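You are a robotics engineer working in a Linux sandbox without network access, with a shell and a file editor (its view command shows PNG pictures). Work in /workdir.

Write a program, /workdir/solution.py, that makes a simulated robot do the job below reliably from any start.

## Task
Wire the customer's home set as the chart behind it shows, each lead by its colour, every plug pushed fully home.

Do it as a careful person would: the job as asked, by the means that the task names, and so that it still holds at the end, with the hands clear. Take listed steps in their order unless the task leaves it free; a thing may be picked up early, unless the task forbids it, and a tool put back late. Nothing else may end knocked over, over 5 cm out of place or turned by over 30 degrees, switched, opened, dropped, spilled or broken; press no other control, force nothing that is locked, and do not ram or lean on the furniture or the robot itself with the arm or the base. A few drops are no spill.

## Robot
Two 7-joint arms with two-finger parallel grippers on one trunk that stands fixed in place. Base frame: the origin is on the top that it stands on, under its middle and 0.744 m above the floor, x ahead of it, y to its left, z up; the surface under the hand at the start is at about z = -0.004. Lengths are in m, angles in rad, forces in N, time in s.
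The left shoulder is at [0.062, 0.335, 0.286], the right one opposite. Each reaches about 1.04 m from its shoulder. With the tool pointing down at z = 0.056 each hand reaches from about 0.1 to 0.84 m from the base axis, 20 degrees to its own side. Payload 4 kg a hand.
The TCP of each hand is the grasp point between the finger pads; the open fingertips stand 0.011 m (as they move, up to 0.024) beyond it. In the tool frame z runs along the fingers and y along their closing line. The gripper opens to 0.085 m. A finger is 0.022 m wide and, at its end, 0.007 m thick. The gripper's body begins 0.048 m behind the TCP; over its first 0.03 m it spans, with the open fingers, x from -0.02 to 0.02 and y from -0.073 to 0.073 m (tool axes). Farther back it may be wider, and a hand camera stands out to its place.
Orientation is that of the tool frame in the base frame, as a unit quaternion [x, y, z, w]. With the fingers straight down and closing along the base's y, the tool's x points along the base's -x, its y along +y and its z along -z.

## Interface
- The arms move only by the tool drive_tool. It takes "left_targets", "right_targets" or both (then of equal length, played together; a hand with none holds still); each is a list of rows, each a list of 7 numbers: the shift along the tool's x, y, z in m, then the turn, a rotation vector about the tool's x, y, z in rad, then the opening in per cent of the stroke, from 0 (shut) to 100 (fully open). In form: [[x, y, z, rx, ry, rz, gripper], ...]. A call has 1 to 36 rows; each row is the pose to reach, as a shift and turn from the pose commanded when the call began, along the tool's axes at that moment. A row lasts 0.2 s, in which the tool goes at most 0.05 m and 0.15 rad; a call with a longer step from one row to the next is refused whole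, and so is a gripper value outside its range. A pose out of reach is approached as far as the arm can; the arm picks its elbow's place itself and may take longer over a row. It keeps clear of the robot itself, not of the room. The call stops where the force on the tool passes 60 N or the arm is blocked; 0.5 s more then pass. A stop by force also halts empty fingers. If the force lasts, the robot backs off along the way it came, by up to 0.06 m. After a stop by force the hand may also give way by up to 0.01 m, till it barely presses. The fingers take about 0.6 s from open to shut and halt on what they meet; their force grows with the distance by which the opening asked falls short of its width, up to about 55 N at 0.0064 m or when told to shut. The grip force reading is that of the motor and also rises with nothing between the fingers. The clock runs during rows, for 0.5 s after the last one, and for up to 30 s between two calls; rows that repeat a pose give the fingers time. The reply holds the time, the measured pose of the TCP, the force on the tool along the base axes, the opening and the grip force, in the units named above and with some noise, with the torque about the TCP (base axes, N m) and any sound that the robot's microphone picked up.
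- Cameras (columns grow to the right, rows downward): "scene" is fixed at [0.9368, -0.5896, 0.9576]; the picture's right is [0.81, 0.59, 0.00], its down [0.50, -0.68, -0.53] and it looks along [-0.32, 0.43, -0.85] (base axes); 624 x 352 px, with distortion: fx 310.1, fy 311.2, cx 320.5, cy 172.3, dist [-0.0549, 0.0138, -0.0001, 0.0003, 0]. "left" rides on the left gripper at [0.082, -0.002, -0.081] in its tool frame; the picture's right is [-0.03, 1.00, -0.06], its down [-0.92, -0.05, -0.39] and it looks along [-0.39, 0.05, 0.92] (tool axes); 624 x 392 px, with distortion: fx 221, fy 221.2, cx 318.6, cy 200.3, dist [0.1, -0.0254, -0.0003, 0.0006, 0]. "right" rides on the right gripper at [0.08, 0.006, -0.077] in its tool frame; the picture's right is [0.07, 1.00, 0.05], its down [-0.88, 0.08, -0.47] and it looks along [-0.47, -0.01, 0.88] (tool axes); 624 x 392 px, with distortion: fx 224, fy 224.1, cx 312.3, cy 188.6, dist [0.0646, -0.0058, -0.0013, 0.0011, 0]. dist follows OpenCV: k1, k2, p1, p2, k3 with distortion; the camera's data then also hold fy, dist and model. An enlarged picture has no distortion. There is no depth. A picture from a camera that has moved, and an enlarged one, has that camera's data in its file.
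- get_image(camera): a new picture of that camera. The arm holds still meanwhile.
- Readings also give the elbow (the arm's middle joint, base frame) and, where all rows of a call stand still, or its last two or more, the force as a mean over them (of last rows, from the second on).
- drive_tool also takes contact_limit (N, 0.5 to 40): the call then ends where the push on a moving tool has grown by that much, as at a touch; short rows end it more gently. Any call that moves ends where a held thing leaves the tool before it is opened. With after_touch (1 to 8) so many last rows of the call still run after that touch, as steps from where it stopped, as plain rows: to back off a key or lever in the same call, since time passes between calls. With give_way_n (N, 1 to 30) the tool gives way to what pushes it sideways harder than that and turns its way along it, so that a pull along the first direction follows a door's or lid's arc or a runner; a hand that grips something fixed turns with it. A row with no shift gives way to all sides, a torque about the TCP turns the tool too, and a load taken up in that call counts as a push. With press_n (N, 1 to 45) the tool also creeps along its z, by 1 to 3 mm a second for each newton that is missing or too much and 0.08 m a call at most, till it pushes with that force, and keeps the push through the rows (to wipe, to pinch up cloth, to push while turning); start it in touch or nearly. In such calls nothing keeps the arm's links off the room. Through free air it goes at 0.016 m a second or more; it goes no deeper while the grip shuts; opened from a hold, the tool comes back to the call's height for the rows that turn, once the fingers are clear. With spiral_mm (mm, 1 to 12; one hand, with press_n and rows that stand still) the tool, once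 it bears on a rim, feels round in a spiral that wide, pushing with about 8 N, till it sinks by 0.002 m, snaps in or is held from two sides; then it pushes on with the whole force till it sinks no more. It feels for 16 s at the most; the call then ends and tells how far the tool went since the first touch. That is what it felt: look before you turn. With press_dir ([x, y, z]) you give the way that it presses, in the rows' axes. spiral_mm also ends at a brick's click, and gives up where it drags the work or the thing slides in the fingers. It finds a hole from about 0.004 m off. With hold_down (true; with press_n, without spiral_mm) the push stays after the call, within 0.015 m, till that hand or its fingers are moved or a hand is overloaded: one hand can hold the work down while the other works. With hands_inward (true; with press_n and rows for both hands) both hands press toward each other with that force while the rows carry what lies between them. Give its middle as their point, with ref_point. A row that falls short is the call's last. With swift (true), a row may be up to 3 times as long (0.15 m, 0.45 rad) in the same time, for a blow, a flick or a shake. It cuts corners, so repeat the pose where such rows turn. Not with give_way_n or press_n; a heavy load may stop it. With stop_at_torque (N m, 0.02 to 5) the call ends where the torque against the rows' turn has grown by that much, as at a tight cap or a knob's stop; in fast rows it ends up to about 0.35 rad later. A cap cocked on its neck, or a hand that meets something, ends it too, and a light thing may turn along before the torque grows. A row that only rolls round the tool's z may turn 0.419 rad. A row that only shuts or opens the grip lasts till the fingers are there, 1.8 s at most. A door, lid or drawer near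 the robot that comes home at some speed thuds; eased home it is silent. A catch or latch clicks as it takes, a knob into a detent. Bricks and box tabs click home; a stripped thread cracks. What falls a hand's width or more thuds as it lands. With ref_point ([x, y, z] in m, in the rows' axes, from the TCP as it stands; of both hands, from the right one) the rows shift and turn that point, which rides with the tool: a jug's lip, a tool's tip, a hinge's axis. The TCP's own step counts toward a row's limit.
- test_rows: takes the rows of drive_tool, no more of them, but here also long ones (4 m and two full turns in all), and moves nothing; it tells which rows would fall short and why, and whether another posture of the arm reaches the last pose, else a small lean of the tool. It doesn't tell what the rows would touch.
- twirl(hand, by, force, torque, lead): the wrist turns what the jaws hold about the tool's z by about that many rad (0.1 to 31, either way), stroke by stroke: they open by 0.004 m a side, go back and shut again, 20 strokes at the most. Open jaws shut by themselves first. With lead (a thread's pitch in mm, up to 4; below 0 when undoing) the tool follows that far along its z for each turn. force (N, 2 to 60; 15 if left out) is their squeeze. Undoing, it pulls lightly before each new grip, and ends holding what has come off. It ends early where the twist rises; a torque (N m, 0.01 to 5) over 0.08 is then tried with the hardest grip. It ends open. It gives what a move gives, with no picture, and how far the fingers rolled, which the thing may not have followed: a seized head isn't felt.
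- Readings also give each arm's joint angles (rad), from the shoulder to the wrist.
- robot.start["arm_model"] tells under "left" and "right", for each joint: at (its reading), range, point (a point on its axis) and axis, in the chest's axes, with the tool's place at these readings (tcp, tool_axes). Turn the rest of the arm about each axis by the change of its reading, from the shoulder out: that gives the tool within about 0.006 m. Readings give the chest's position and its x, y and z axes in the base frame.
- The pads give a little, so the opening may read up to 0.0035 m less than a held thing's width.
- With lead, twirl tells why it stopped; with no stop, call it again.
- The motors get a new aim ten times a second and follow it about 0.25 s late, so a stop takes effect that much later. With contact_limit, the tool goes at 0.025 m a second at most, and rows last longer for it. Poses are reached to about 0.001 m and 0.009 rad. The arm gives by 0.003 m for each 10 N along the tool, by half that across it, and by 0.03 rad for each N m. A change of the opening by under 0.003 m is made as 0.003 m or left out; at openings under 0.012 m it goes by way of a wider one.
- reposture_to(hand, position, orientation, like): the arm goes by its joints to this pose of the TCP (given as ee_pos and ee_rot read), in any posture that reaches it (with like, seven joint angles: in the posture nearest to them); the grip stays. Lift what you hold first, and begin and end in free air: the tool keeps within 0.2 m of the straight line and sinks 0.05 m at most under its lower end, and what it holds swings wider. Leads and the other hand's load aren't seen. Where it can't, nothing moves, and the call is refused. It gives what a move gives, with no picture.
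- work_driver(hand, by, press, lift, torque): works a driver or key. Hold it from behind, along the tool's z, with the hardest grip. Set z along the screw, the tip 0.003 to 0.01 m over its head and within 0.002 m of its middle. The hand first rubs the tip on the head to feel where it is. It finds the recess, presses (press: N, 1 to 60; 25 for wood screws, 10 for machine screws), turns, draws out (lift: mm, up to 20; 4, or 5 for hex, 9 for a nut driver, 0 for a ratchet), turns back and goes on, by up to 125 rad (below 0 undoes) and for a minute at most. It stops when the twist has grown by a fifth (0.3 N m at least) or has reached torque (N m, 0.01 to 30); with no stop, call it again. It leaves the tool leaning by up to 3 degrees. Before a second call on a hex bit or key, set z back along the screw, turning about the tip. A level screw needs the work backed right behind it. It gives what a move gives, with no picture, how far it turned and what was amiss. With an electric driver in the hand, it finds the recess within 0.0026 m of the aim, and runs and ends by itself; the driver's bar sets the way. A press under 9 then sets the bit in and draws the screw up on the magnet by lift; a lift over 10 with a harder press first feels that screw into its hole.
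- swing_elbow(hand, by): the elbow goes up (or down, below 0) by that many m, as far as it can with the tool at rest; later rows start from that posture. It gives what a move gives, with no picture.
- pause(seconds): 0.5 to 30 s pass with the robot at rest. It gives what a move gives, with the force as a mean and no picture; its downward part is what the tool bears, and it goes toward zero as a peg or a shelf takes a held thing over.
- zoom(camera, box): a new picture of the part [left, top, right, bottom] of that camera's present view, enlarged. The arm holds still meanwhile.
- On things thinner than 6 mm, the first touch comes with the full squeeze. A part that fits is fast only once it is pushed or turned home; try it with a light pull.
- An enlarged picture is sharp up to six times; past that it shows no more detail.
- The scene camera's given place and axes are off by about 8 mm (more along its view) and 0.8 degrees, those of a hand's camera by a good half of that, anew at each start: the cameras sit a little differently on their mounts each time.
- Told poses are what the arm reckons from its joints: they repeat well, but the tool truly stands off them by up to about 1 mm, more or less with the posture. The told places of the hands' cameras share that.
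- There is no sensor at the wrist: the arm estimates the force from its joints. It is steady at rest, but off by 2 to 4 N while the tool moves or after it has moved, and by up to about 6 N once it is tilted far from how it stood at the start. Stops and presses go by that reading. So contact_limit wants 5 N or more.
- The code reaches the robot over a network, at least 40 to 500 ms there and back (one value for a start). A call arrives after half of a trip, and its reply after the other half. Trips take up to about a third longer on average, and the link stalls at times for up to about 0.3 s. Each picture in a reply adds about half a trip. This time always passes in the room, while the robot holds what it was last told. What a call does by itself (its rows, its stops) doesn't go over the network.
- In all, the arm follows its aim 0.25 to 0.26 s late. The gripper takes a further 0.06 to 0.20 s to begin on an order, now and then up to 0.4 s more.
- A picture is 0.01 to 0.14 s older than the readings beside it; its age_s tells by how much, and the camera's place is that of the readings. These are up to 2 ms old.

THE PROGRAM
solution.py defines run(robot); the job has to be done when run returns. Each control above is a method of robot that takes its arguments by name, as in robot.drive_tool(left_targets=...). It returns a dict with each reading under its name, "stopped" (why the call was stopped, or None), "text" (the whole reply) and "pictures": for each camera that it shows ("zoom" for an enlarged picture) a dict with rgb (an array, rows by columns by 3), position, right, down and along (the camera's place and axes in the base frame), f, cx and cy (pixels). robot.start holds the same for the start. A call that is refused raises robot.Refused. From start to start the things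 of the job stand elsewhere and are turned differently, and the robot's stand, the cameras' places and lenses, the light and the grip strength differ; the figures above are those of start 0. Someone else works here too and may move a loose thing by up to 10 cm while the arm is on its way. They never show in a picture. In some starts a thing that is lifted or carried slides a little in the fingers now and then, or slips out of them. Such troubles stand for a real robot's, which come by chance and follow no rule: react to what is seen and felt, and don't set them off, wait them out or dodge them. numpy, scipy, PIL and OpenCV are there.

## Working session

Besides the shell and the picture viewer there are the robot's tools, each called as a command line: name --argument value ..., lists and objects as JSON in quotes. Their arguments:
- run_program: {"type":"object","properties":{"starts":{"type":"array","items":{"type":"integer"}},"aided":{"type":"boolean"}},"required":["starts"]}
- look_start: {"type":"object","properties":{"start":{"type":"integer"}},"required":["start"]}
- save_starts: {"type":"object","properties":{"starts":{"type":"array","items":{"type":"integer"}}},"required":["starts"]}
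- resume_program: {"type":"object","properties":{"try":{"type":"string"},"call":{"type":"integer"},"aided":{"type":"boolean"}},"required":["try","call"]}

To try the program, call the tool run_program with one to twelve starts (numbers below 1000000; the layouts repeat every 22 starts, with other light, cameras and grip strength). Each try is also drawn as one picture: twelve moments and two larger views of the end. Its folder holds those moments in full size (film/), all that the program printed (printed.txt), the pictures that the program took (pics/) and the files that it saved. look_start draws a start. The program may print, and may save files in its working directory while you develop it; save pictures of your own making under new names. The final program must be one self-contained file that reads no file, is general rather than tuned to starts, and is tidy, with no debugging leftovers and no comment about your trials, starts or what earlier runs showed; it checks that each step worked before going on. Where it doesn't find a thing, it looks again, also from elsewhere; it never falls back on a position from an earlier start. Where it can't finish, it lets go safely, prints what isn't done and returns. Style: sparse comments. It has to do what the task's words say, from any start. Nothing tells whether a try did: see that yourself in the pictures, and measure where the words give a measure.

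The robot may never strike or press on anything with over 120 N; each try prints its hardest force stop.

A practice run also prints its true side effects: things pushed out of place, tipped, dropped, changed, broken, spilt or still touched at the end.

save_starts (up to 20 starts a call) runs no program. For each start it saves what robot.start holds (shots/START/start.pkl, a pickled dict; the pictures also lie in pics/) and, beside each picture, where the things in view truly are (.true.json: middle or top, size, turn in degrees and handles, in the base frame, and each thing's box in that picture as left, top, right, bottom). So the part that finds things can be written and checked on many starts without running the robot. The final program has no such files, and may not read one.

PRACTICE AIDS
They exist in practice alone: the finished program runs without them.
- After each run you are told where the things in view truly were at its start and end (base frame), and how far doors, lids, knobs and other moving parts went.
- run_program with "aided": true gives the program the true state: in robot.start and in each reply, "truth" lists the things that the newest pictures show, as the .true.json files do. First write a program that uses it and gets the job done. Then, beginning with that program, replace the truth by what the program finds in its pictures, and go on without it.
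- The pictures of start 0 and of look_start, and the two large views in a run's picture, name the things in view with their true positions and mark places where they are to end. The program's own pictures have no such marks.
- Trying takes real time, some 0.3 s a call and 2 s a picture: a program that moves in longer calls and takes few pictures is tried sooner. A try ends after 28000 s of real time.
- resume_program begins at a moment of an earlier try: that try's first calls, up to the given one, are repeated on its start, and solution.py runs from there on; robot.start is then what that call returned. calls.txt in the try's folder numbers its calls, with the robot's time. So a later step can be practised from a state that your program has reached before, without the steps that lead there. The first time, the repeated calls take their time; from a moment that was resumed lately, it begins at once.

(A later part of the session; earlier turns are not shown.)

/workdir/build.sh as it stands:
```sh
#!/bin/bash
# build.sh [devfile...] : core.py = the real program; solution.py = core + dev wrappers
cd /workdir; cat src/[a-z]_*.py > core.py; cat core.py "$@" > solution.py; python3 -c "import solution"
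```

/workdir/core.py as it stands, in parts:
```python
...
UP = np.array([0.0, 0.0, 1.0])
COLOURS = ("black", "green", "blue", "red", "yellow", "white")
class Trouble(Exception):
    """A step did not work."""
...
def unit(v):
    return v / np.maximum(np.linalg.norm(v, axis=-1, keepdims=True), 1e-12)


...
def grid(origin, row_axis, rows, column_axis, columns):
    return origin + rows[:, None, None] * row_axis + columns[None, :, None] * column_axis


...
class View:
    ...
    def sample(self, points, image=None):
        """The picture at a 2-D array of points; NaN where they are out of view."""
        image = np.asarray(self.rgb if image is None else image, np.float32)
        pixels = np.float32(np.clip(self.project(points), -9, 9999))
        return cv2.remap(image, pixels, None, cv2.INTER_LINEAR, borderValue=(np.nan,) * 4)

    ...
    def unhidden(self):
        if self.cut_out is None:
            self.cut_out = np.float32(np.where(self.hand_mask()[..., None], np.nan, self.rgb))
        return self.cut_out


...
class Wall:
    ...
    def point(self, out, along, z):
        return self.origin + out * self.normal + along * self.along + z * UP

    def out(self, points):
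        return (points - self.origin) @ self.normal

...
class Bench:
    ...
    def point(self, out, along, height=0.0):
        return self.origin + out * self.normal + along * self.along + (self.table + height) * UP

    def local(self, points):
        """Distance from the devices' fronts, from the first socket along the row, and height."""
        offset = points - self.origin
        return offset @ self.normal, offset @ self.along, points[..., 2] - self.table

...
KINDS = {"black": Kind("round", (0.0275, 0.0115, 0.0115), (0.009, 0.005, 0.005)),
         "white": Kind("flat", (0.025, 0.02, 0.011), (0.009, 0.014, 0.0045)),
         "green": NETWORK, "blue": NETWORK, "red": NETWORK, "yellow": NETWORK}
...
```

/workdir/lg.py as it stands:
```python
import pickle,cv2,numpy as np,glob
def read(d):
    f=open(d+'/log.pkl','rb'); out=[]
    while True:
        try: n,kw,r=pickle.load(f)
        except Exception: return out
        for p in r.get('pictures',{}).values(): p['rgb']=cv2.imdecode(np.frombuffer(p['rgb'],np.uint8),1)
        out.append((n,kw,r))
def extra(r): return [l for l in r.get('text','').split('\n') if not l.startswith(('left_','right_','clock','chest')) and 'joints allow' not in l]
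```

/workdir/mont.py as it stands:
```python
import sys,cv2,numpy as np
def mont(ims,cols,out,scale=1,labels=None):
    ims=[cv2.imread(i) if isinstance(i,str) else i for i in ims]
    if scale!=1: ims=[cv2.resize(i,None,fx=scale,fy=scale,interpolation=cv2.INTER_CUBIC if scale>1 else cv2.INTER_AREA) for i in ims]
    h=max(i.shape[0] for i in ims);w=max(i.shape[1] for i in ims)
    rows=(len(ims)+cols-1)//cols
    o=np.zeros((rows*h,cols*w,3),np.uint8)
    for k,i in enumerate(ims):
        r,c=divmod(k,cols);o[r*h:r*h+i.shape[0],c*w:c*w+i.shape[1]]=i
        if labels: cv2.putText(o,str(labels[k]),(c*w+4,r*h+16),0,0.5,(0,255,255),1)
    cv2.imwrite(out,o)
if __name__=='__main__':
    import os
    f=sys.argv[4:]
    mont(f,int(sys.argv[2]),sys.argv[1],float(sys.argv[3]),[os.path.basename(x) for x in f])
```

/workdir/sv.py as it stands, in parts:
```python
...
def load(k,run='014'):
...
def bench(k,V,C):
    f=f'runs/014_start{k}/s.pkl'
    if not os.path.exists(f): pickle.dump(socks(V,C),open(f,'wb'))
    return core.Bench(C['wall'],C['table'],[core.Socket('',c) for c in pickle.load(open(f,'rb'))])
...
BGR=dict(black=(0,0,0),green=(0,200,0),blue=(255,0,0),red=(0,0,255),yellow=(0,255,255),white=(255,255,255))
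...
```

View /workdir/v/a.png

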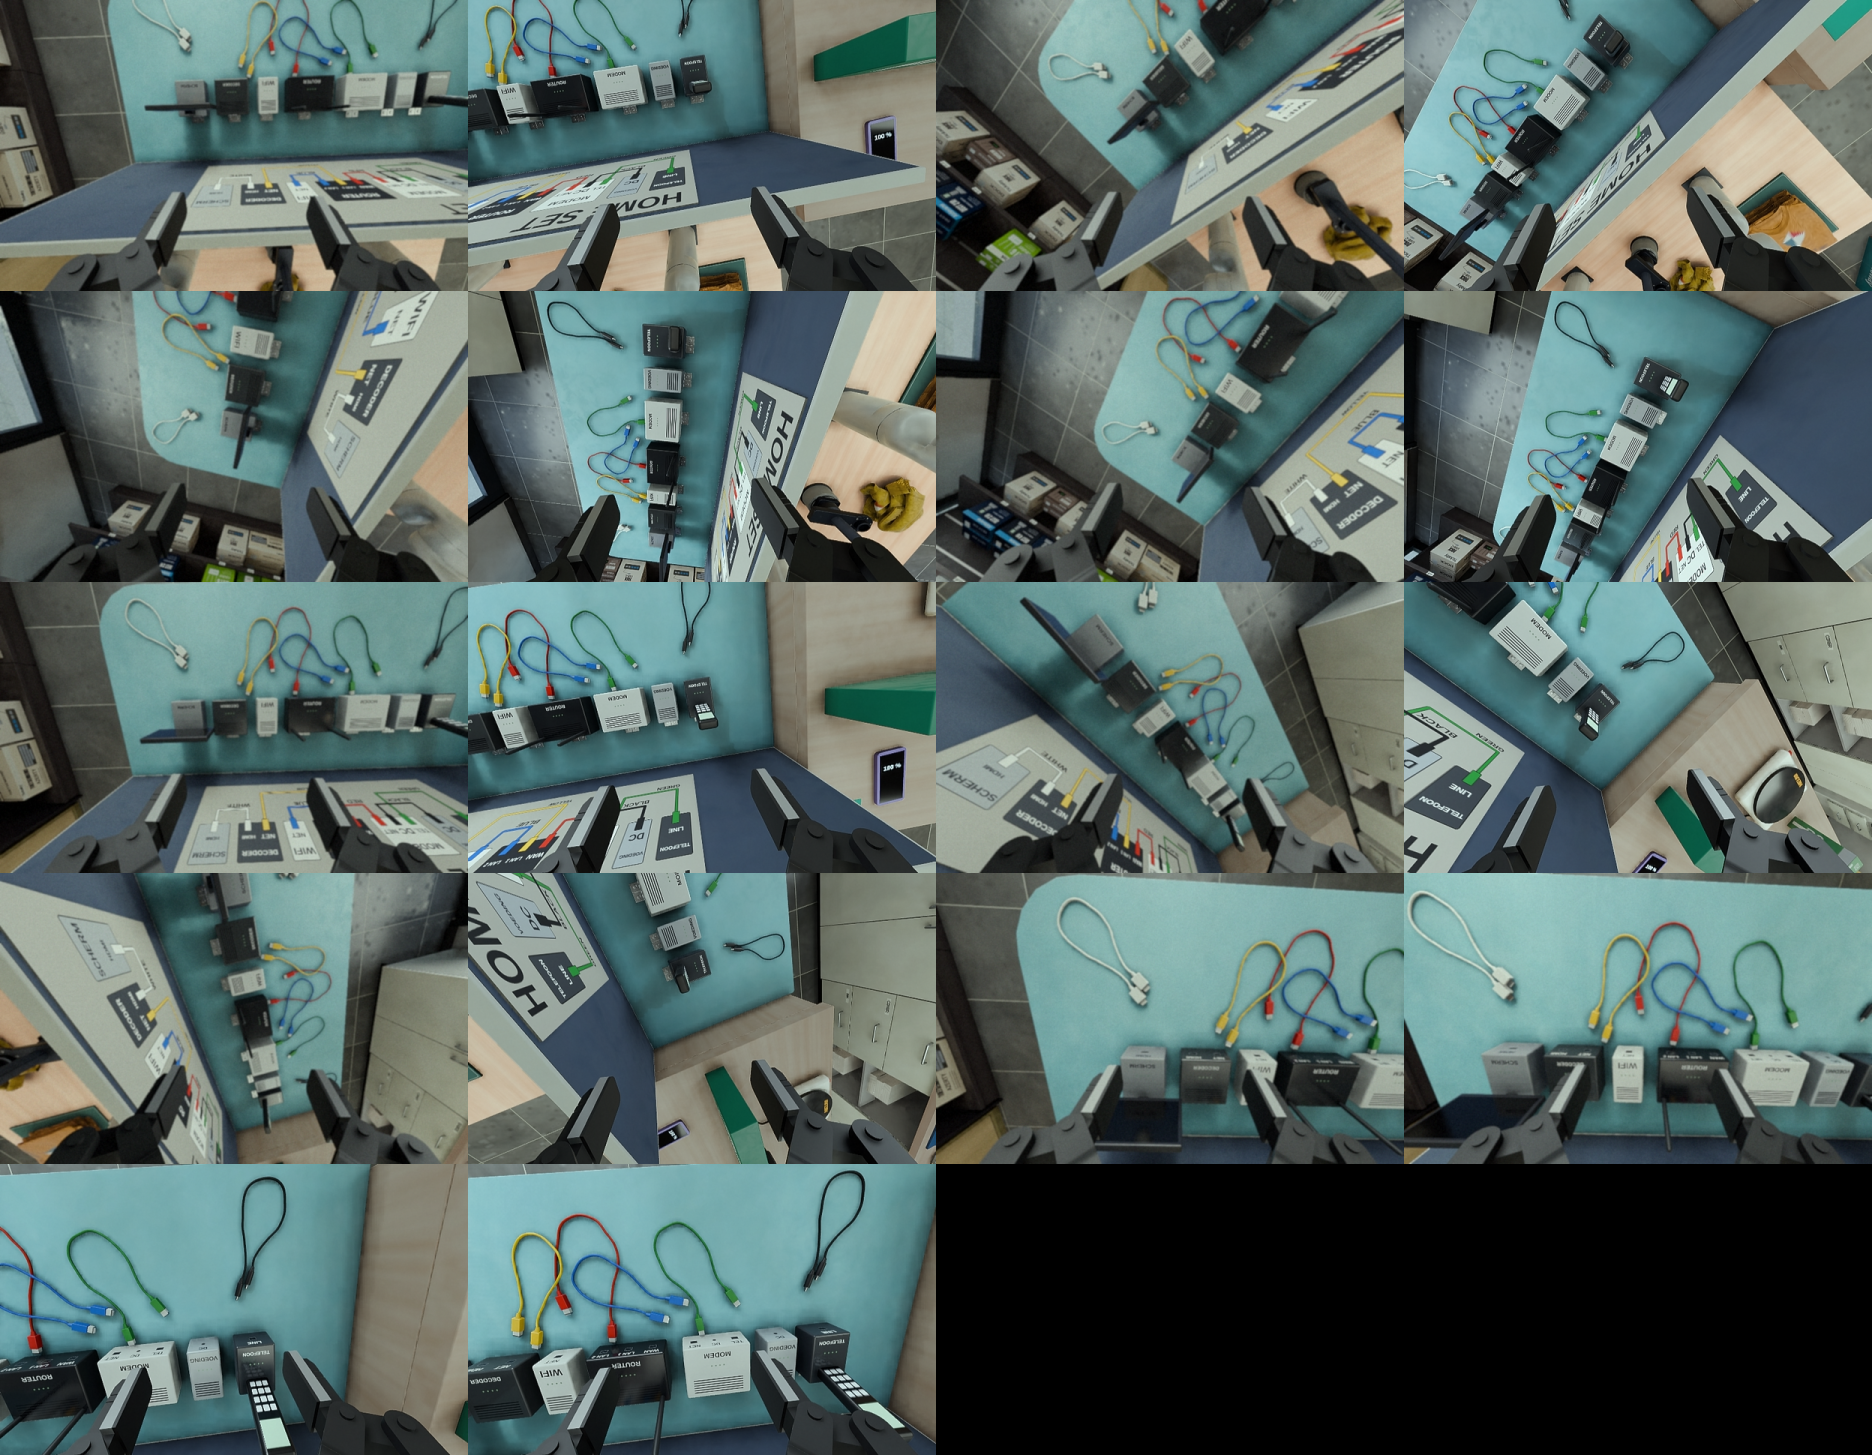

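```bash
cd /workdir && cat > t15.py <<'E'
from sv import *
from core import *
from mont import mont
ims=[]
for k in range(11,22):
    V,C,L=load(k); w=C['wall']; b=bench(k,V,C); t0=b.origin@w.along
    plane=grid(w.point(0,t0,w.top),UP,np.arange(-0.06,-0.26,-0.001),w.along,np.arange(-0.08,0.83,0.001))
    S=np.array([v.sample(plane,v.unhidden()) for v in V if v.kind=='high' and w.out(v.eye)>0.1])
    print(k,len(S),[round(w.out(v.eye),2) for v in V if v.kind=='high'])
    ims.append(np.uint8(np.nan_to_num(np.nanmedian(S,0)))[...,::-1])
mont(ims,2,'v/a.png')
E
python3 t15.py
```

```text
11 10 [np.float64(0.08), np.float64(0.19), np.float64(0.04), np.float64(0.14), np.float64(0.08), np.float64(0.18), np.float64(0.2), np.float64(0.3), np.float64(0.22), np.float64(0.32), np.float64(0.18), np.float64(0.28), np.float64(0.09), np.float64(0.19)]
12 10 [np.float64(0.06), np.float64(0.17), np.float64(0.02), np.float64(0.12), np.float64(0.07), np.float64(0.16), np.float64(0.19), np.float64(0.28), np.float64(0.19), np.float64(0.3), np.float64(0.15), np.float64(0.27), np.float64(0.06), np.float64(0.17)]
13 10 [np.float64(0.05), np.float64(0.18), np.float64(0.01), np.float64(0.13), np.float64(0.05), np.float64(0.16), np.float64(0.16), np.float64(0.28), np.float64(0.18), np.float64(0.31), np.float64(0.14), np.float64(0.27), np.float64(0.05), np.float64(0.18)]
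14 11 [np.float64(0.15), np.float64(0.11), np.float64(0.1), np.float64(0.05), np.float64(0.14), np.float64(0.09), np.float64(0.25), np.float64(0.21), np.float64(0.29), np.float64(0.25), np.float64(0.25), np.float64(0.22), np.float64(0.15), np.float64(0.12)]
15 10 [np.float64(0.08), np.float64(0.17), np.float64(0.03), np.float64(0.12), np.float64(0.07), np.float64(0.16), np.float64(0.19), np.float64(0.28), np.float64(0.21), np.float64(0.3), np.float64(0.17), np.float64(0.26), np.float64(0.07), np.float64(0.16)]
16 11 [np.float64(0.13), np.float64(0.1), np.float64(0.08), np.float64(0.05), np.float64(0.13), np.float64(0.09), np.float64(0.24), np.float64(0.2), np.float64(0.26), np.float64(0.24), np.float64(0.24), np.float64(0.2), np.float64(0.14), np.float64(0.1)]
17 12 [np.float64(0.15), np.float64(0.11), np.float64(0.1), np.float64(0.05), np.float64(0.15), np.float64(0.09), np.float64(0.26), np.float64(0.21), np.float64(0.29), np.float64(0.24), np.float64(0.26), np.float64(0.21), np.float64(0.16), np.float64(0.11)]
18 12 [np.float64(0.12), np.float64(0.15), np.float64(0.06), np.float64(0.1), np.float64(0.11), np.float64(0.15), np.float64(0.22), np.float64(0.26), np.float64(0.25), np.float64(0.28), np.float64(0.22), np.float64(0.25), np.float64(0.12), np.float64(0.15)]
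19 12 [np.float64(0.11), np.float64(0.18), np.float64(0.06), np.float64(0.13), np.float64(0.1), np.float64(0.18), np.float64(0.22), np.float64(0.29), np.float64(0.24), np.float64(0.32), np.float64(0.2), np.float64(0.28), np.float64(0.1), np.float64(0.18)]
20 13 [np.float64(0.19), np.float64(0.15), np.float64(0.13), np.float64(0.1), np.float64(0.17), np.float64(0.14), np.float64(0.28), np.float64(0.25), np.float64(0.33), np.float64(0.29), np.float64(0.3), np.float64(0.26), np.float64(0.19), np.float64(0.16)]
21 10 [np.float64(0.08), np.float64(0.18), np.float64(0.04), np.float64(0.13), np.float64(0.09), np.float64(0.17), np.float64(0.2), np.float64(0.29), np.float64(0.21), np.float64(0.31), np.float64(0.17), np.float64(0.28), np.float64(0.07), np.float64(0.19)]
```

View /workdir/v/a.png

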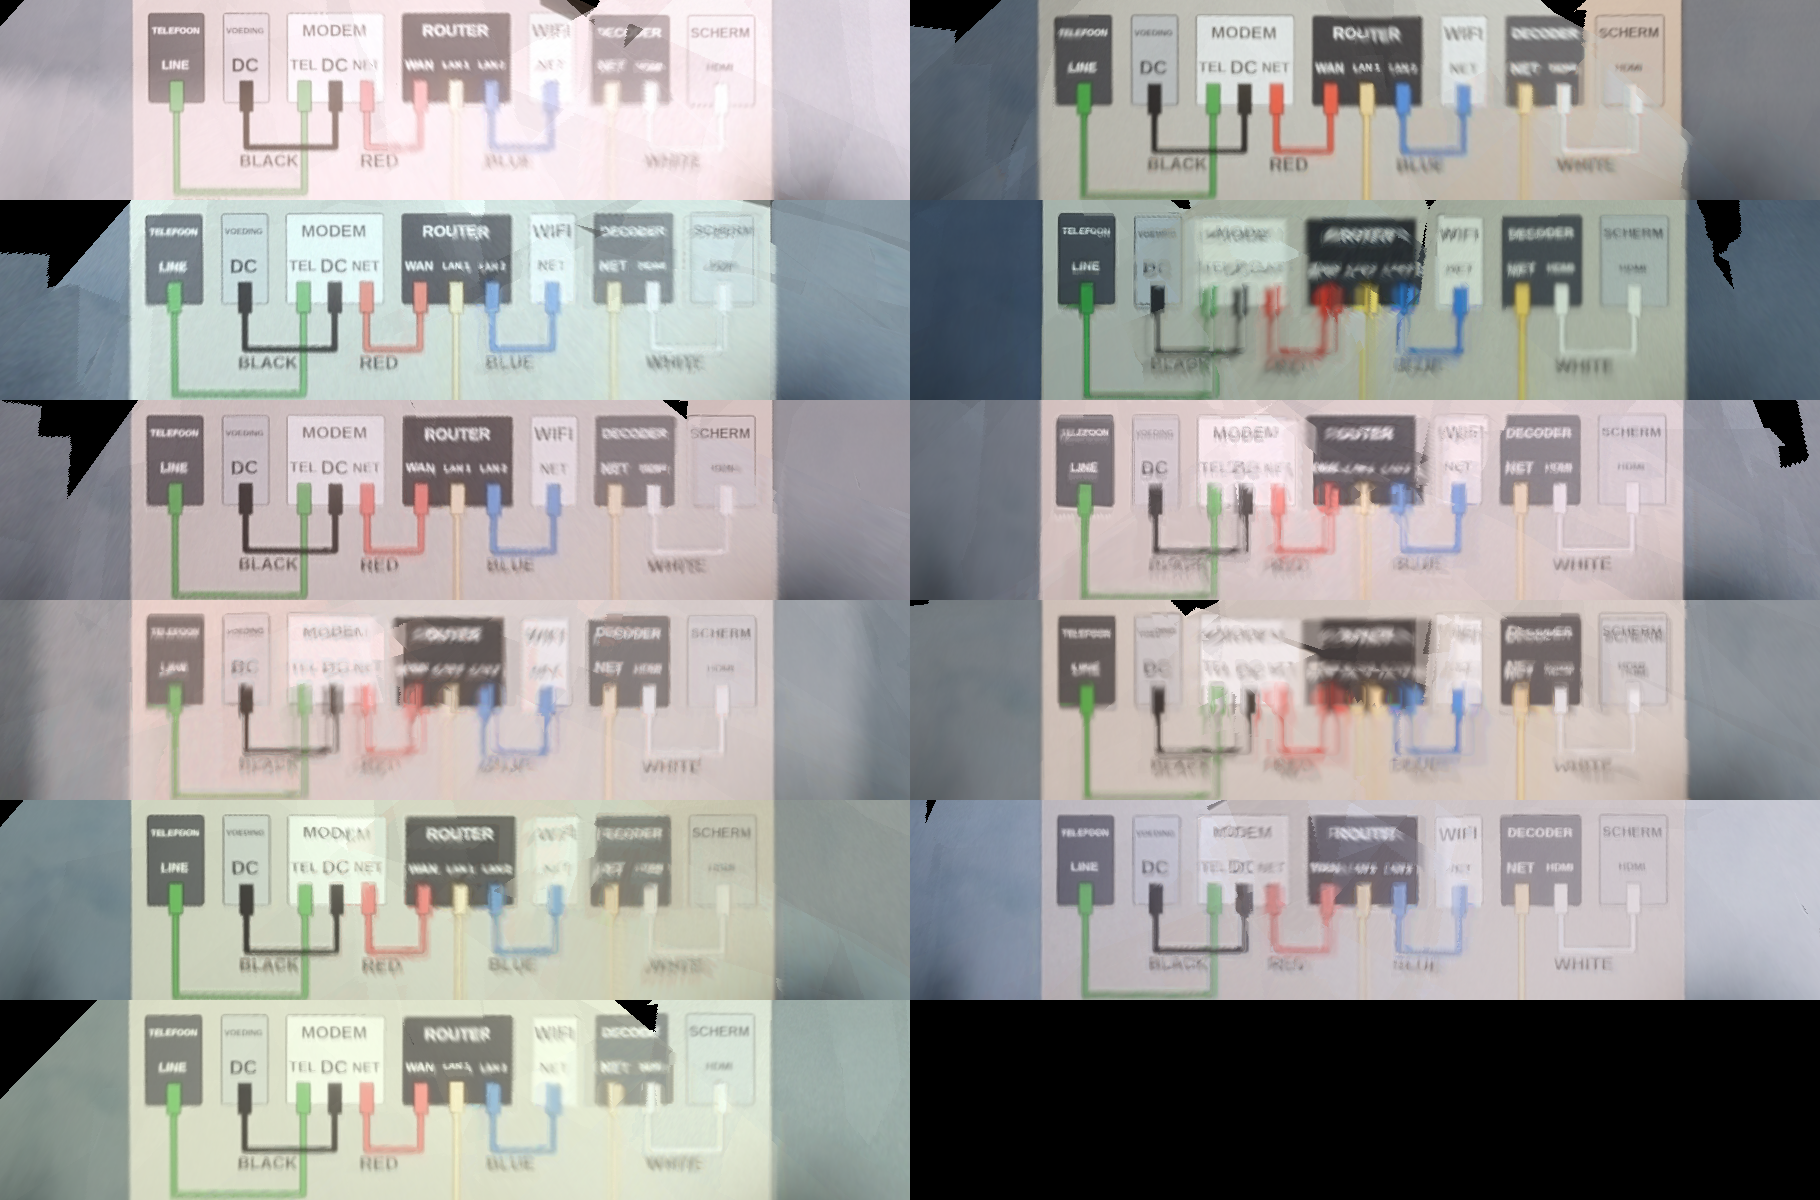

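```bash
cd /workdir && sed -i '/self.chart = chart/d' src/d_wall.py && cat >> src/d_wall.py <<'E'
INKS = {"black": (-1, -1, -1), "green": (-2, 0, -2), "blue": (-2, -1, 0.4),
        "red": (0.4, -2, -2), "yellow": (0.3, 0, -2), "white": (1, 1, 1)}


def read_chart(views, wall, sockets):
    """The colour of the wire that the chart, a scale drawing of the row, runs to each socket."""
    places = np.array([socket.centre @ wall.along for socket in sockets])
    middle, pixel = (places[0] + places[-1]) / 2, 0.001
    plane = grid(wall.point(0, middle, wall.top), UP, np.arange(-0.26, -0.1, 0.004),
                 wall.along, np.arange(-0.6, 0.6, pixel))
    total, count = 0, 0
    for view in views:
        if wall.out(view.eye) > 0.1:
            shown = np.log(view.sample(plane, view.unhidden()) + 10)
            ink = shown - ndimage.median_filter(np.nan_to_num(shown, nan=6), (1, 45, 1))
            weight = np.isfinite(ink) * (1 - (unit(view.eye - plane) @ wall.along)[..., None] ** 2) ** 8
            total, count = total + weight * np.nan_to_num(ink), count + weight
    ink = ndimage.uniform_filter(total / (count + 1e-6), (6, 5, 1))
    trials = np.mgrid[0.55:1.05:0.004, -0.1:0.1:0.002].reshape(2, -1, 1)
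    columns = ((0.6 + trials[1] + trials[0] * (places - middle)) / pixel).astype(int)
    match = ink @ unit(np.array([INKS[colour] for colour in COLOURS], float)).T
    match = np.maximum(match, 0) ** 4 / (np.linalg.norm(ink, axis=2, keepdims=True) + 0.03) ** 4
    fits = np.array([[KINDS[colour].socket == socket.shape for colour in COLOURS] for socket in sockets])
    worth = np.array([(row[columns] * fits).max(2).sum(1) for row in match])
    row, trial = np.unravel_index(worth.argmax(), worth.shape)
    table = np.repeat(np.where(fits, match[row, columns[trial]], -10), 2, axis=1)
    chosen = linear_sum_assignment(table, maximize=True)
    if table[chosen].mean() < 0.2:
        raise Trouble("the chart could not be read")
    return [COLOURS[k // 2] for k in chosen[1]]


E
sed -i 's/    if table\[chosen\].mean() < 0.2:/    DBG=(row,trials[:,trial,0],table[chosen].round(2)); print(*DBG)\n&/' src/d_wall.py
./build.sh; cat > t15.py <<'E'
from sv import *
from core import *
import time
for k in range(11,22):
    V,C,L=load(k); w=C['wall']; b=bench(k,V,C)
    for s,c in zip(b.sockets,'srsrssssssff'): s.shape=dict(s='square',r='round',f='flat')[c]
    t=time.time(); r=read_chart([v for v in V if v.kind=='high'],w,b.sockets)
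    print(k,len(b.sockets),round(b.length,4),r=='green black green black red red yellow blue blue yellow white white'.split(),round(time.time()-t,1))
E
python3 t15.py; sed -i '/DBG=/d' src/d_wall.py
```

```text
23 [0.746 0.002] [0.66 0.86 0.6  0.85 0.57 0.48 0.   0.42 0.31 0.   0.38 0.03]
11 12 0.7329 True 0.8
21 [0.742 0.002] [0.8  0.93 0.79 0.93 0.85 0.85 0.5  0.77 0.72 0.47 0.33 0.49]
12 12 0.7337 True 0.7
22 [0.742 0.002] [0.73 0.92 0.72 0.92 0.76 0.77 0.1  0.68 0.61 0.28 0.23 0.42]
13 12 0.733 True 0.8
21 [0.742 0.002] [0.84 0.94 0.8  0.85 0.65 0.62 0.6  0.83 0.84 0.67 0.67 0.62]
14 12 0.7361 True 0.8
21 [0.738 0.002] [0.74 0.91 0.73 0.91 0.79 0.78 0.12 0.67 0.57 0.25 0.42 0.5 ]
15 12 0.7347 True 0.7
21 [0.742 0.002] [0.79 0.92 0.77 0.91 0.74 0.7  0.3  0.63 0.71 0.17 0.46 0.46]
16 12 0.734 True 0.8
22 [0.742 0.002] [0.77 0.92 0.74 0.9  0.7  0.71 0.05 0.43 0.63 0.   0.69 0.51]
17 12 0.7337 True 0.9
23 [0.738 0.004] [0.76 0.93 0.8  0.92 0.68 0.28 0.39 0.47 0.71 0.   0.82 0.63]
18 12 0.7351 True 0.8
22 [0.742 0.002] [0.81 0.93 0.76 0.92 0.76 0.76 0.   0.5  0.5  0.   0.68 0.51]
19 12 0.7348 True 0.8
21 [0.746 0.002] [0.78 0.91 0.71 0.88 0.62 0.6  0.11 0.63 0.58 0.17 0.33 0.34]
20 12 0.7344 True 0.8
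22 [0.742 0.   ] [0.77 0.92 0.73 0.9  0.7  0.7  0.21 0.52 0.47 0.15 0.41 0.43]
21 12 0.734 True 0.7
```

```bash
cd /workdir && ./build.sh; cat > t16.py <<'E'
from sv import *
from core import *
from mont import mont
import json,glob
ims=[]
for k in range(11,22):
    V,C,L=load(k); b=bench(k,V,C)
    plane=grid(b.point(0,0,0.003),b.normal,np.arange(-0.02,0.31,0.0012),b.along,np.arange(-0.18,0.93,0.0012))
    W=[v for v in V if v.kind in('mid','over')]
    S=np.array([v.sample(plane,v.unhidden()) for v in W]); d=np.array([np.abs((plane-v.eye)@b.along)+(v.kind=='over') for v in W])+9*np.isnan(S[...,0])
    im=np.uint8(np.nan_to_num(np.take_along_axis(S,d.argmin(0)[None,...,None],0)[0]))[...,::-1].copy()
    for s,c in zip(b.sockets,'green black green black red red yellow blue blue yellow white white'.split()): cv2.circle(im,(int((b.local(s.centre)[1]+0.18)/0.0012),8),5,BGR[c],-1)
    x=int((b.local(b.point(0,0)*[1,0,1])[1]+0.18)/0.0012); cv2.line(im,(x,250),(x,275),(255,0,255),2)
    ims.append(im)
mont(ims,2,'v/a.png',labels=range(11,22))
T=[(f.split('/')[1],o['name'],o['tilt'],o['centre'][2],o['size']) for f in glob.glob('shots/*/pics/*scene.true.json') for o in (lambda j:j if isinstance(j,list) else j['things'])(json.load(open(f))) if 'plug' in o['name']]
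print(len(T),[t for t in T if abs(t[2]-90)>4][:20])
E
python3 t16.py
```

```text
400 [('18', 'green plug', 79, 0.0, [0.015, 0.013, 0.049])]
```

View /workdir/v/a.png

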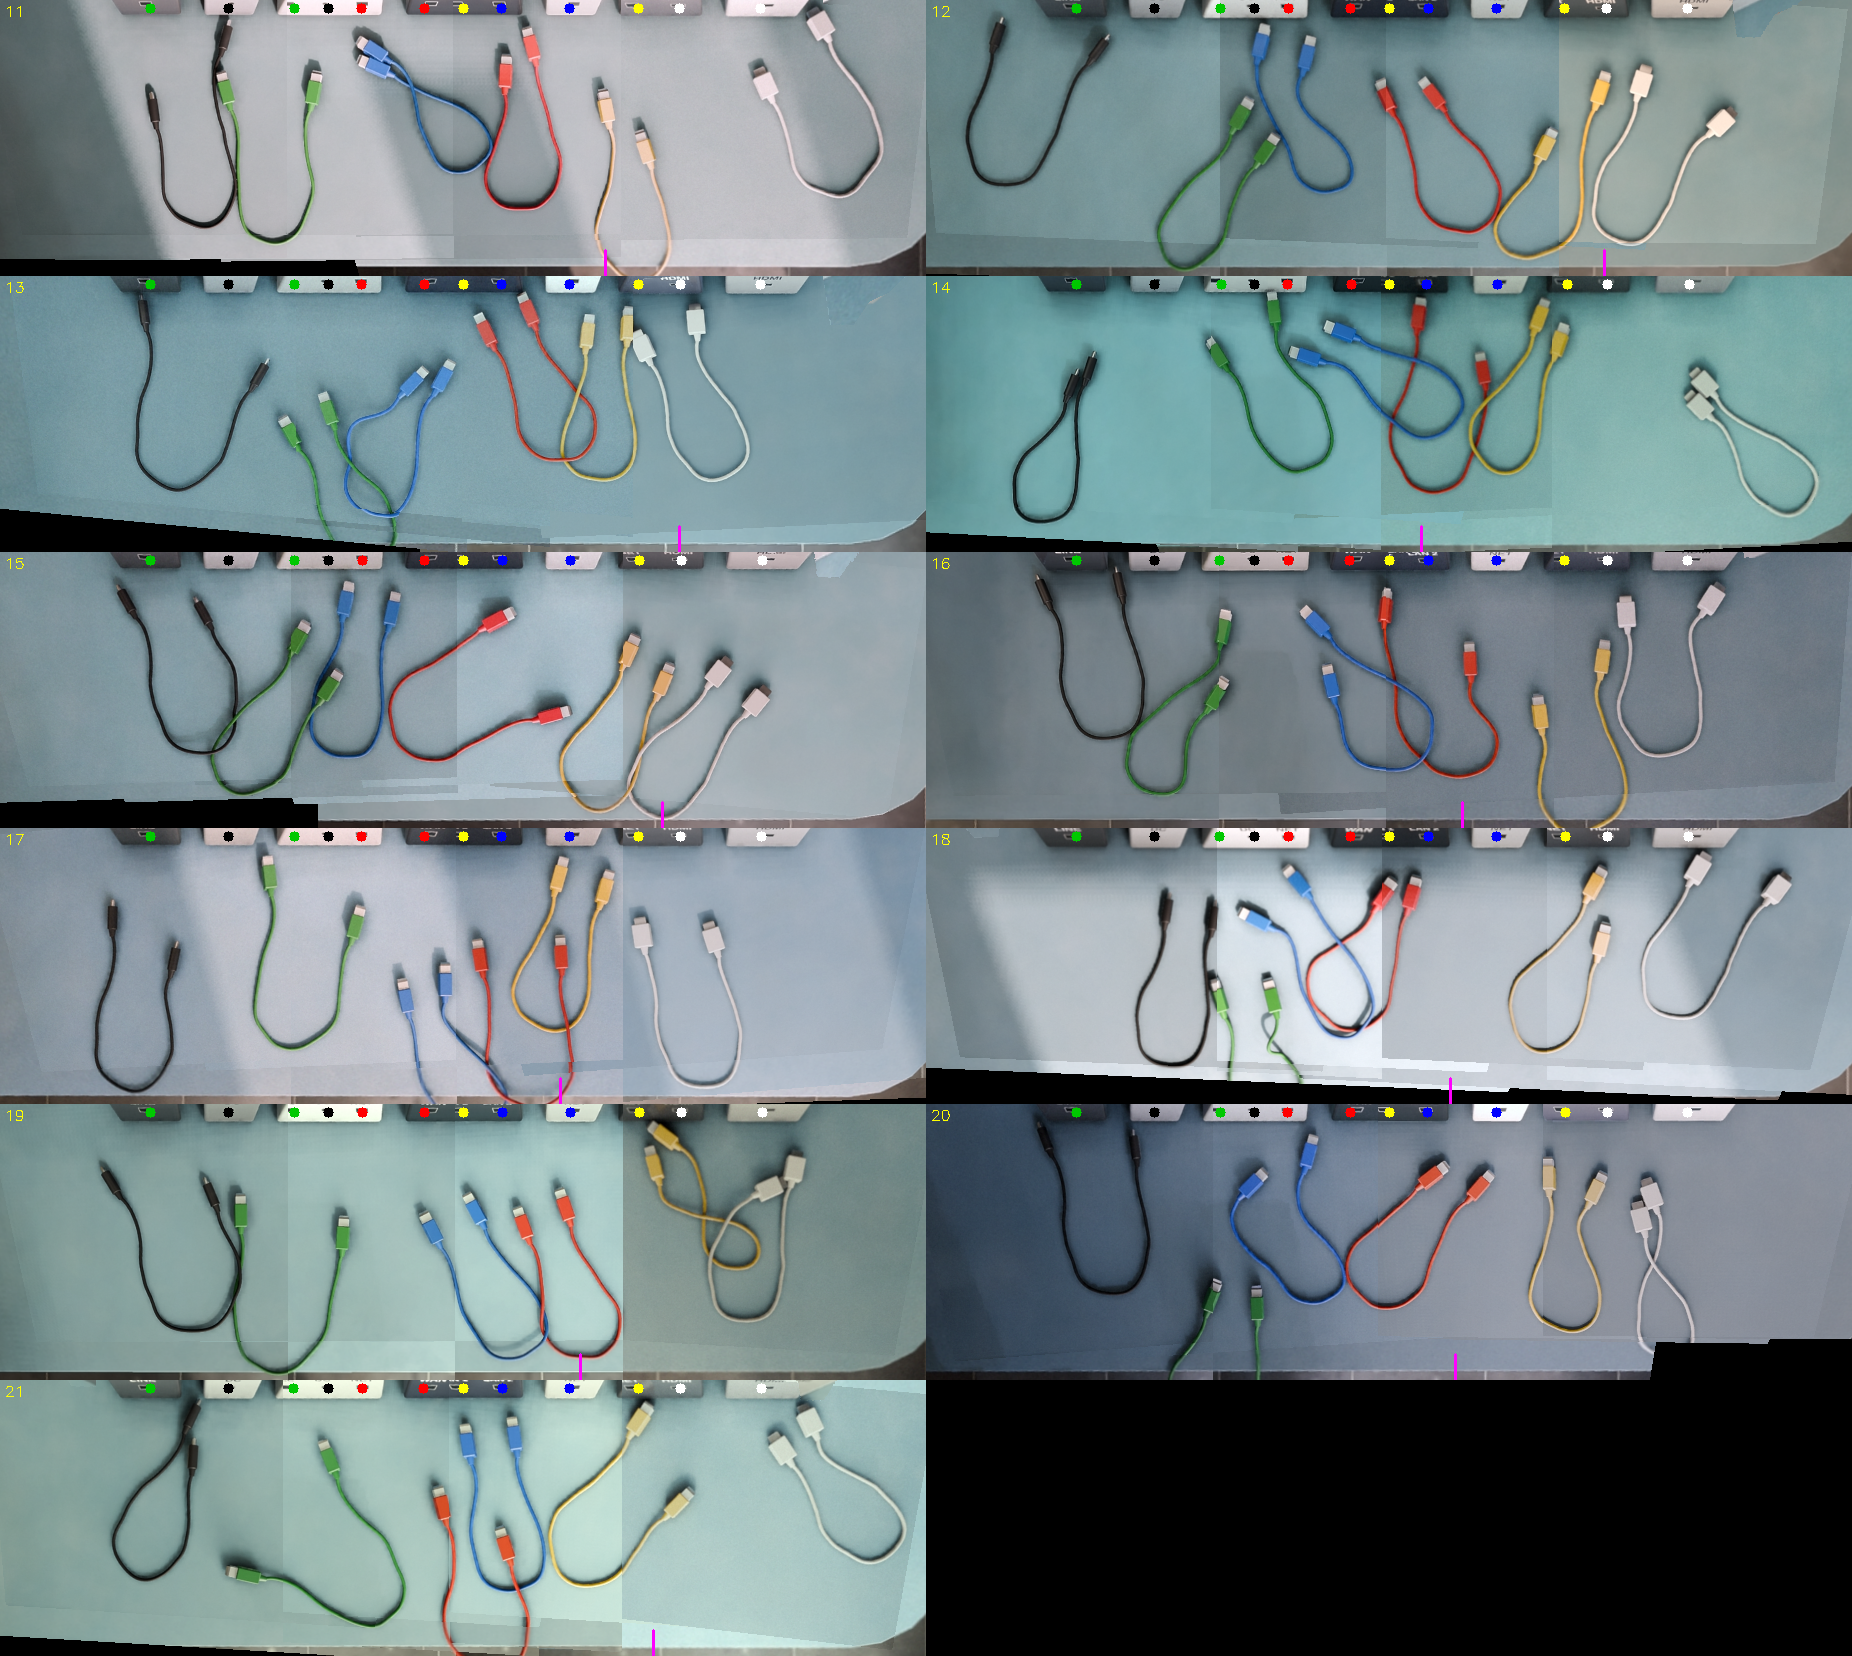

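```bash
cd /workdir && tail -n 40 runs/011_start20/printed.txt | cut -c1-260; python3 - <<'E'
import lg
L=lg.read('runs/015_start20')
print({k:(v if k not in('pictures','truth','text','arm_model') else '...') for k,v in L[3][2].items()})
E
```

```text
45.8 [0.6087, -0.0327, 0.0465] [0.994, 0.028, 0.108, -0.003] [5.0, 2.4, 1.3] [-0.38, 0.23, -0.11] 0.0145 []
47.0 [0.6078, -0.033, 0.0469] [0.994, 0.028, 0.107, -0.002] [4.4, 0.6, 2.1] [-0.33, 0.22, -0.1] 0.0145 []
48.2 [0.6068, -0.0331, 0.0467] [0.994, 0.028, 0.108, -0.003] [5.1, 0.7, 0.9] [-0.17, 0.06, -0.08] 0.0145 []
49.5 [0.6044, -0.0331, 0.0467] [0.994, 0.028, 0.108, -0.003] [5.4, 0.7, 1.1] [-0.25, 0.19, -0.02] 0.0145 []
   truth [0.665, -0.232, 0.001] 108.0 90 [-0.005, 0.007]
   truth [0.599, -0.033, 0.027] 93.0 92 [0.02, 0.034]
50.9 [0.604, -0.0332, 0.0468] [0.994, 0.028, 0.109, -0.003] [6.4, 1.2, 0.7] [-0.23, 0.19, -0.04] 0.0145 []
52.1 [0.6037, -0.0334, 0.0471] [0.994, 0.027, 0.11, -0.003] [8.2, 1.3, 0.9] [-0.27, 0.23, -0.08] 0.0145 []
53.4 [0.6029, -0.0335, 0.047] [0.993, 0.027, 0.111, -0.003] [9.6, 1.5, -0.6] [-0.29, 0.12, -0.05] 0.0145 []
54.6 [0.6024, -0.0334, 0.0472] [0.993, 0.026, 0.113, -0.004] [10.7, 2.4, -0.7] [-0.27, 0.05, -0.1] 0.0145 []
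   truth [0.665, -0.232, 0.001] 108.0 90 [-0.005, 0.007]
   truth [0.598, -0.034, 0.027] 93.0 91 [0.02, 0.034]
56.0 [0.6017, -0.0335, 0.0473] [0.993, 0.026, 0.115, -0.004] [12.7, 2.9, -2.0] [-0.29, -0.08, -0.12] 0.0145 []
57.2 [0.6013, -0.0334, 0.0473] [0.993, 0.028, 0.116, -0.005] [13.2, 3.3, -2.5] [-0.23, -0.21, -0.1] 0.0145 []
58.5 [0.5976, -0.0337, 0.0473] [0.993, 0.029, 0.112, -0.004] [9.6, 2.3, 0.1] [-0.32, -0.02, -0.04] 0.0145 ['heard: snap']
59.7 [0.5975, -0.0337, 0.0474] [0.993, 0.029, 0.114, -0.005] [11.4, 3.0, -0.7] [-0.31, -0.09, -0.05] 0.0145 []
60.9 [0.5974, -0.0338, 0.0476] [0.993, 0.029, 0.117, -0.006] [14.8, 3.8, -2.3] [-0.26, -0.24, -0.04] 0.0145 []
62.2 [0.5972, -0.0338, 0.0477] [0.992, 0.029, 0.119, -0.006] [17.5, 3.9, -3.1] [-0.25, -0.28, -0.04] 0.0145 []
63.4 [0.5971, -0.0338, 0.0478] [0.992, 0.029, 0.122, -0.006] [19.7, 4.0, -4.5] [-0.22, -0.39, -0.05] 0.0145 []
64.6 [0.5972, -0.0339, 0.0478] [0.992, 0.029, 0.122, -0.007] [20.8, 4.6, -3.9] [-0.21, -0.4, -0.05] 0.0145 []
   truth [0.665, -0.231, 0.001] 109.0 90 [-0.005, 0.007]
   truth [0.593, -0.034, 0.027] 93.0 90 [0.021, 0.034]
66.2 [0.5972, -0.0339, 0.0477] [0.992, 0.029, 0.122, -0.006] [19.2, 3.7, -3.2] [-0.22, -0.4, -0.03] 0.0145 []
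67.4 [0.5973, -0.0339, 0.0477] [0.992, 0.029, 0.12, -0.005] [16.9, 3.5, -2.2] [-0.27, -0.33, -0.04] 0.0145 []
68.7 [0.5973, -0.0338, 0.0477] [0.992, 0.029, 0.119, -0.004] [14.5, 3.3, -1.4] [-0.3, -0.3, -0.02] 0.0145 []
69.9 [0.5974, -0.0338, 0.0476] [0.993, 0.03, 0.117, -0.004] [10.6, 2.3, -0.1] [-0.29, -0.25, -0.02] 0.0145 []
71.1 [0.5975, -0.0338, 0.0475] [0.993, 0.03, 0.116, -0.003] [9.1, 1.4, 0.6] [-0.3, -0.21, -0.03] 0.0145 []
72.3 [0.5977, -0.0337, 0.0476] [0.993, 0.029, 0.111, -0.004] [8.1, 1.8, 0.4] [-0.28, 0.03, -0.07] 0.0145 []
73.6 [0.5978, -0.0337, 0.0476] [0.994, 0.03, 0.11, -0.004] [6.0, 1.8, 1.2] [-0.3, 0.09, -0.08] 0.0145 []
74.8 [0.598, -0.0336, 0.0474] [0.994, 0.03, 0.107, -0.003] [2.9, 1.0, 2.9] [-0.35, 0.22, -0.07] 0.0145 []
76.1 [0.598, -0.0335, 0.0474] [0.994, 0.03, 0.105, -0.002] [1.4, -0.1, 3.7] [-0.37, 0.3, -0.04] 0.0145 []
77.3 [0.5981, -0.0335, 0.0473] [0.994, 0.031, 0.104, -0.002] [-1.1, -0.5, 4.9] [-0.38, 0.36, -0.02] 0.0145 []
78.5 [0.5982, -0.0334, 0.0472] [0.994, 0.031, 0.102, -0.002] [-3.3, -0.9, 5.8] [-0.39, 0.43, 0.01] 0.0145 []
79.7 [0.5982, -0.0333, 0.0469] [0.994, 0.032, 0.1, -0.002] [-7.1, -2.0, 7.4] [-0.37, 0.44, 0.0] 0.0145 []
   truth [0.665, -0.231, 0.001] 109.0 90 [-0.005, 0.007]
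   truth [0.593, -0.034, 0.027] 94.0 92 [0.019, 0.034]
82.0 [0.5981, -0.0333, 0.0468] [0.994, 0.032, 0.102, -0.002] [2.7, 2.1, -0.7] [-0.27, 0.32, -0.09] 0.022 []
83.4 [0.6126, -0.0324, 0.0752] [0.994, 0.031, 0.105, -0.005] [1.1, 1.2, 0.1] [-0.28, 0.11, -0.1] 0.022 []
   truth [0.665, -0.231, 0.001] 109.0 90 [-0.005, 0.007]
   truth [0.593, -0.034, 0.027] 94.0 92 [0.02, 0.034]
{'stopped': None, 'text': '...', 'clock': 10.3, 'left_ee_pos': [0.5201, 0.3999, 0.5003], 'left_ee_rot': [0.992, -0.001, 0.125, -0.001], 'left_force': [-0.2, 1.4, 1.8], 'left_ft_torque': [-0.15, 0.02, 0.04], 'left_grip_width': 0.0853, 'left_grip_force': 0.0, 'left_joint angles': [-0.148, 0.222, 0.052, 1.012, -0.059, 1.662, 0.185], 'left_elbow': [0.151, 0.3489, 0.6959], 'right_ee_pos': [0.3707, -0.2718, 0.4993], 'right_ee_rot': [0.001, 0.995, 0.002, 0.105], 'right_force': [1.6, 0.9, 1.2], 'right_ft_torque': [-0.13, 0.21, -0.05], 'right_grip_width': 0.0853, 'right_grip_force': 0.0, 'right_joint angles': [1.963, -0.471, 0.918, 1.384, 0.585, 1.887, 2.292], 'right_elbow': [0.1389, -0.499, 0.6631], 'chest position': [0.0002, 0.0, 0.2859], 'chest axes': [[1.0, 0.0, 0.0], [0.0, 1.0, 0.0], [0.0, 0.0, 1.0]], 'truth': '...', 'pictures': '...'}
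```

```bash
cd /workdir && for r in 008 009 010; do echo == $r; tail -n 22 runs/${r}_start20/printed.txt | cut -c1-220; done
```

```text
== 008
rep right 18.3 [0.6195, -0.2, 0.1199] F [2.3, 2.5, 0.7] w 0.0261 0.1 q [0.276, 0.651, 0.023, 1.616, 0.089, 0.621, -0.328] E [0.3069, -0.2659, 0.6211] None
 right 19.8 [0.6197, -0.2001, 0.1196] F [2.7, 2.7, -0.9] w 0.0853 0.0 q [0.276, 0.651, 0.023, 1.616, 0.089, 0.62, -0.328] E [0.3069, -0.266, 0.6201] None
3.77 times; it has an f, cx and cy of its own (388, 624, 3)
3.75 times; it has an f, cx and cy of its own (388, 624, 3)
want [ 0.1558  0.8837  0.      1.314   0.0179  0.8578 -0.167 ]
rep right 21.9 [0.6598, -0.2403, 0.0601] F [1.7, 2.9, 0.9] w 0.0853 0.1 q [0.15, 0.883, -0.002, 1.314, 0.014, 0.857, -0.161] E [0.3819, -0.287, 0.553] None
Traceback (most recent call last):
  File "solution.py", line 84, in run
    zm(b,h,[0.575, -0.24, 0.03],104)
    ~~^^^^^^^^^^^^^^^^^^^^^^^^^^^^^^
  File "solution.py", line 67, in zm
    r=b.r.zoom(camera=h,box=[int(u-w/2),int(v-hh/2),int(u-w/2)+w,int(v-hh/2)+hh]); print(r['text'],r['pictures']['zoom']['rgb'].shape); return r['pictures']['zoom']
Refused: 426 is not a number from 0 to 392
== 009
dict_keys(['stopped', 'text', 'clock', 'left_ee_pos', 'left_ee_rot', 'left_force', 'left_ft_torque', 'left_grip_width', 'left_grip_force', 'left_joint angles', 'left_elbow', 'right_ee_pos', 'right_ee_rot', 'right_force',
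6.18 times; it has an f, cx and cy of its own (388, 624, 3)
want [-0.1216  0.8782 -0.      1.3265 -0.0141  0.8503  0.1304]
rep right 24.3 [0.6602, -0.4001, 0.0599] F [1.4, 2.1, -1.0] w 0.0853 0.0 q [-0.129, 0.88, -0.005, 1.326, -0.014, 0.848, 0.134] E [0.3809, -0.377, 0.554] None
6.06 times; it has an f, cx and cy of its own (388, 624, 3)
want [ 0.4387  0.8607 -0.      1.2508  0.0455  0.9515 -0.4636]
rep right 27.3 [0.6199, -0.0795, 0.0895] F [3.6, 1.7, 0.7] w 0.0853 0.1 q [0.452, 0.859, 0.028, 1.257, 0.019, 0.944, -0.447] E [0.349, -0.196, 0.561] None
4.22 times; it has an f, cx and cy of its own (388, 624, 3)
want [-0.1365  0.5386 -0.      1.3496 -0.042   0.9944  0.1548]
rep right 30.3 [0.6499, -0.3996, 0.2505] F [2.6, 3.3, -0.1] w 0.0853 0.1 q [-0.155, 0.539, -0.026, 1.347, -0.028, 0.997, 0.15] E [0.2729, -0.3689, 0.6471] None
want [ 0.      1.1349 -0.      0.8816  0.      0.6016 -0.    ]
rep right 33.2 [0.8392, -0.3518, 0.1141] F [2.0, 2.2, -2.5] w 0.0853 0.1 q [-0.023, 0.991, 0.016, 0.99, -0.019, 0.696, 0.031] E [0.4121, -0.3442, 0.5161] stopped (right hand): the arm was blocked (upper arm on something 
True
 left 34.9 [0.5501, 0.1999, 0.4003] F [0.0, 0.2, 1.0] w 0.0853 0.0 q [0.07, 0.518, -0.393, 0.902, 0.19, 1.752, 2.759] E [0.2659, 0.3209, 0.6521] None
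want [ 0.1568  0.5292  0.      1.346   0.0305  1.0941 -0.1685]
rep left 44.1 [0.6201, 0.2498, 0.2498] F [-0.9, 0.0, 1.6] w 0.0853 0.1 q [0.171, 0.531, 0.023, 1.346, 0.023, 1.094, -0.155] E [0.2713, 0.2991, 0.6491] None
want [ 0.1463  0.7656 -0.      1.4182  0.0166  0.8715 -0.1565]
rep left 45.6 [0.6303, 0.2503, 0.0996] F [0.0, 0.6, 2.4] w 0.0853 0.0 q [0.152, 0.766, 0.014, 1.419, 0.003, 0.869, -0.143] E [0.349, 0.2911, 0.589] None
5.22 times; it has an f, cx and cy of its own (388, 624, 3)
5.25 times; it has an f, cx and cy of its own (388, 624, 3)
== 010
 right 23.5 [0.72, -0.3299, 0.0601] F [2.9, 2.6, -0.9] w 0.0157 0.0 q [-0.009, 0.927, -0.017, 1.236, 0.023, 0.775, -0.012] E [0.3961, -0.3381, 0.5382] None
 right 24.6 [0.7201, -0.3297, 0.0301] F [1.7, 2.1, 0.1] w 0.0157 0.0 q [-0.005, 0.97, -0.012, 1.251, 0.023, 0.714, -0.014] E [0.4069, -0.3371, 0.5239] None
 right 28.1 [0.7204, -0.33, 0.0206] F [1.6, 2.6, 0.9] w 0.0157 0.1 q [-0.007, 0.986, -0.012, 1.253, 0.023, 0.698, -0.014] E [0.4109, -0.3382, 0.518] stopped in row 15 (right hand): the force on the tool changed by as muc
 right 29.1 [0.7197, -0.3299, 0.0599] F [2.6, 2.8, -0.9] w 0.0296 0.1 q [-0.012, 0.922, -0.019, 1.25, 0.019, 0.759, -0.01] E [0.3949, -0.3389, 0.5399] None
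want [ 0.3158  0.8132  0.      1.4918  0.1705  0.6618 -0.6507]
rep right 31.8 [0.6356, -0.176, 0.0616] F [3.0, 1.5, 0.3] w 0.0296 0.1 q [0.319, 0.815, 0.01, 1.487, 0.157, 0.667, -0.639] E [0.3519, -0.239, 0.5739] None
4.20 times; it has an f, cx and cy of its own (388, 624, 3)
 right 33.3 [0.6362, -0.1761, 0.0214] F [1.5, 2.1, -0.4] w 0.0296 0.2 q [0.325, 0.883, 0.021, 1.503, 0.161, 0.585, -0.649] E [0.3701, -0.2309, 0.553] None
4.21 times; it has an f, cx and cy of its own (388, 624, 3)
 right 34.7 [0.636, -0.1761, 0.0216] F [1.5, 2.1, -0.3] w 0.0145 54.7 q [0.325, 0.881, 0.021, 1.503, 0.161, 0.585, -0.649] E [0.3701, -0.2309, 0.553] None
4.21 times; it has an f, cx and cy of its own (388, 624, 3)
 right 36.3 [0.6449, -0.1757, 0.0517] F [3.6, 0.4, 0.7] w 0.0145 55.4 q [0.314, 0.846, 0.01, 1.454, 0.152, 0.667, -0.63] E [0.3611, -0.2379, 0.564] None
4.21 times; it has an f, cx and cy of its own (388, 624, 3)
   truth [0.67, -0.241, 0.001] 51.0 90 [-0.005, 0.007]
   truth [0.64, -0.174, 0.031] 78.0 90 [0.025, 0.037]
 right 39.5 [0.615, -0.0322, 0.0451] F [1.6, 0.7, -0.9] w 0.0145 54.6 q [0.51, 0.901, -0.056, 1.36, 0.222, 0.705, -0.641] E [0.35, -0.174, 0.5469] None
4.22 times; it has an f, cx and cy of its own (388, 624, 3)
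   truth [0.665, -0.234, 0.001] 108.0 90 [-0.005, 0.007]
   truth [0.61, -0.032, 0.025] 93.0 90 [0.019, 0.031]
```

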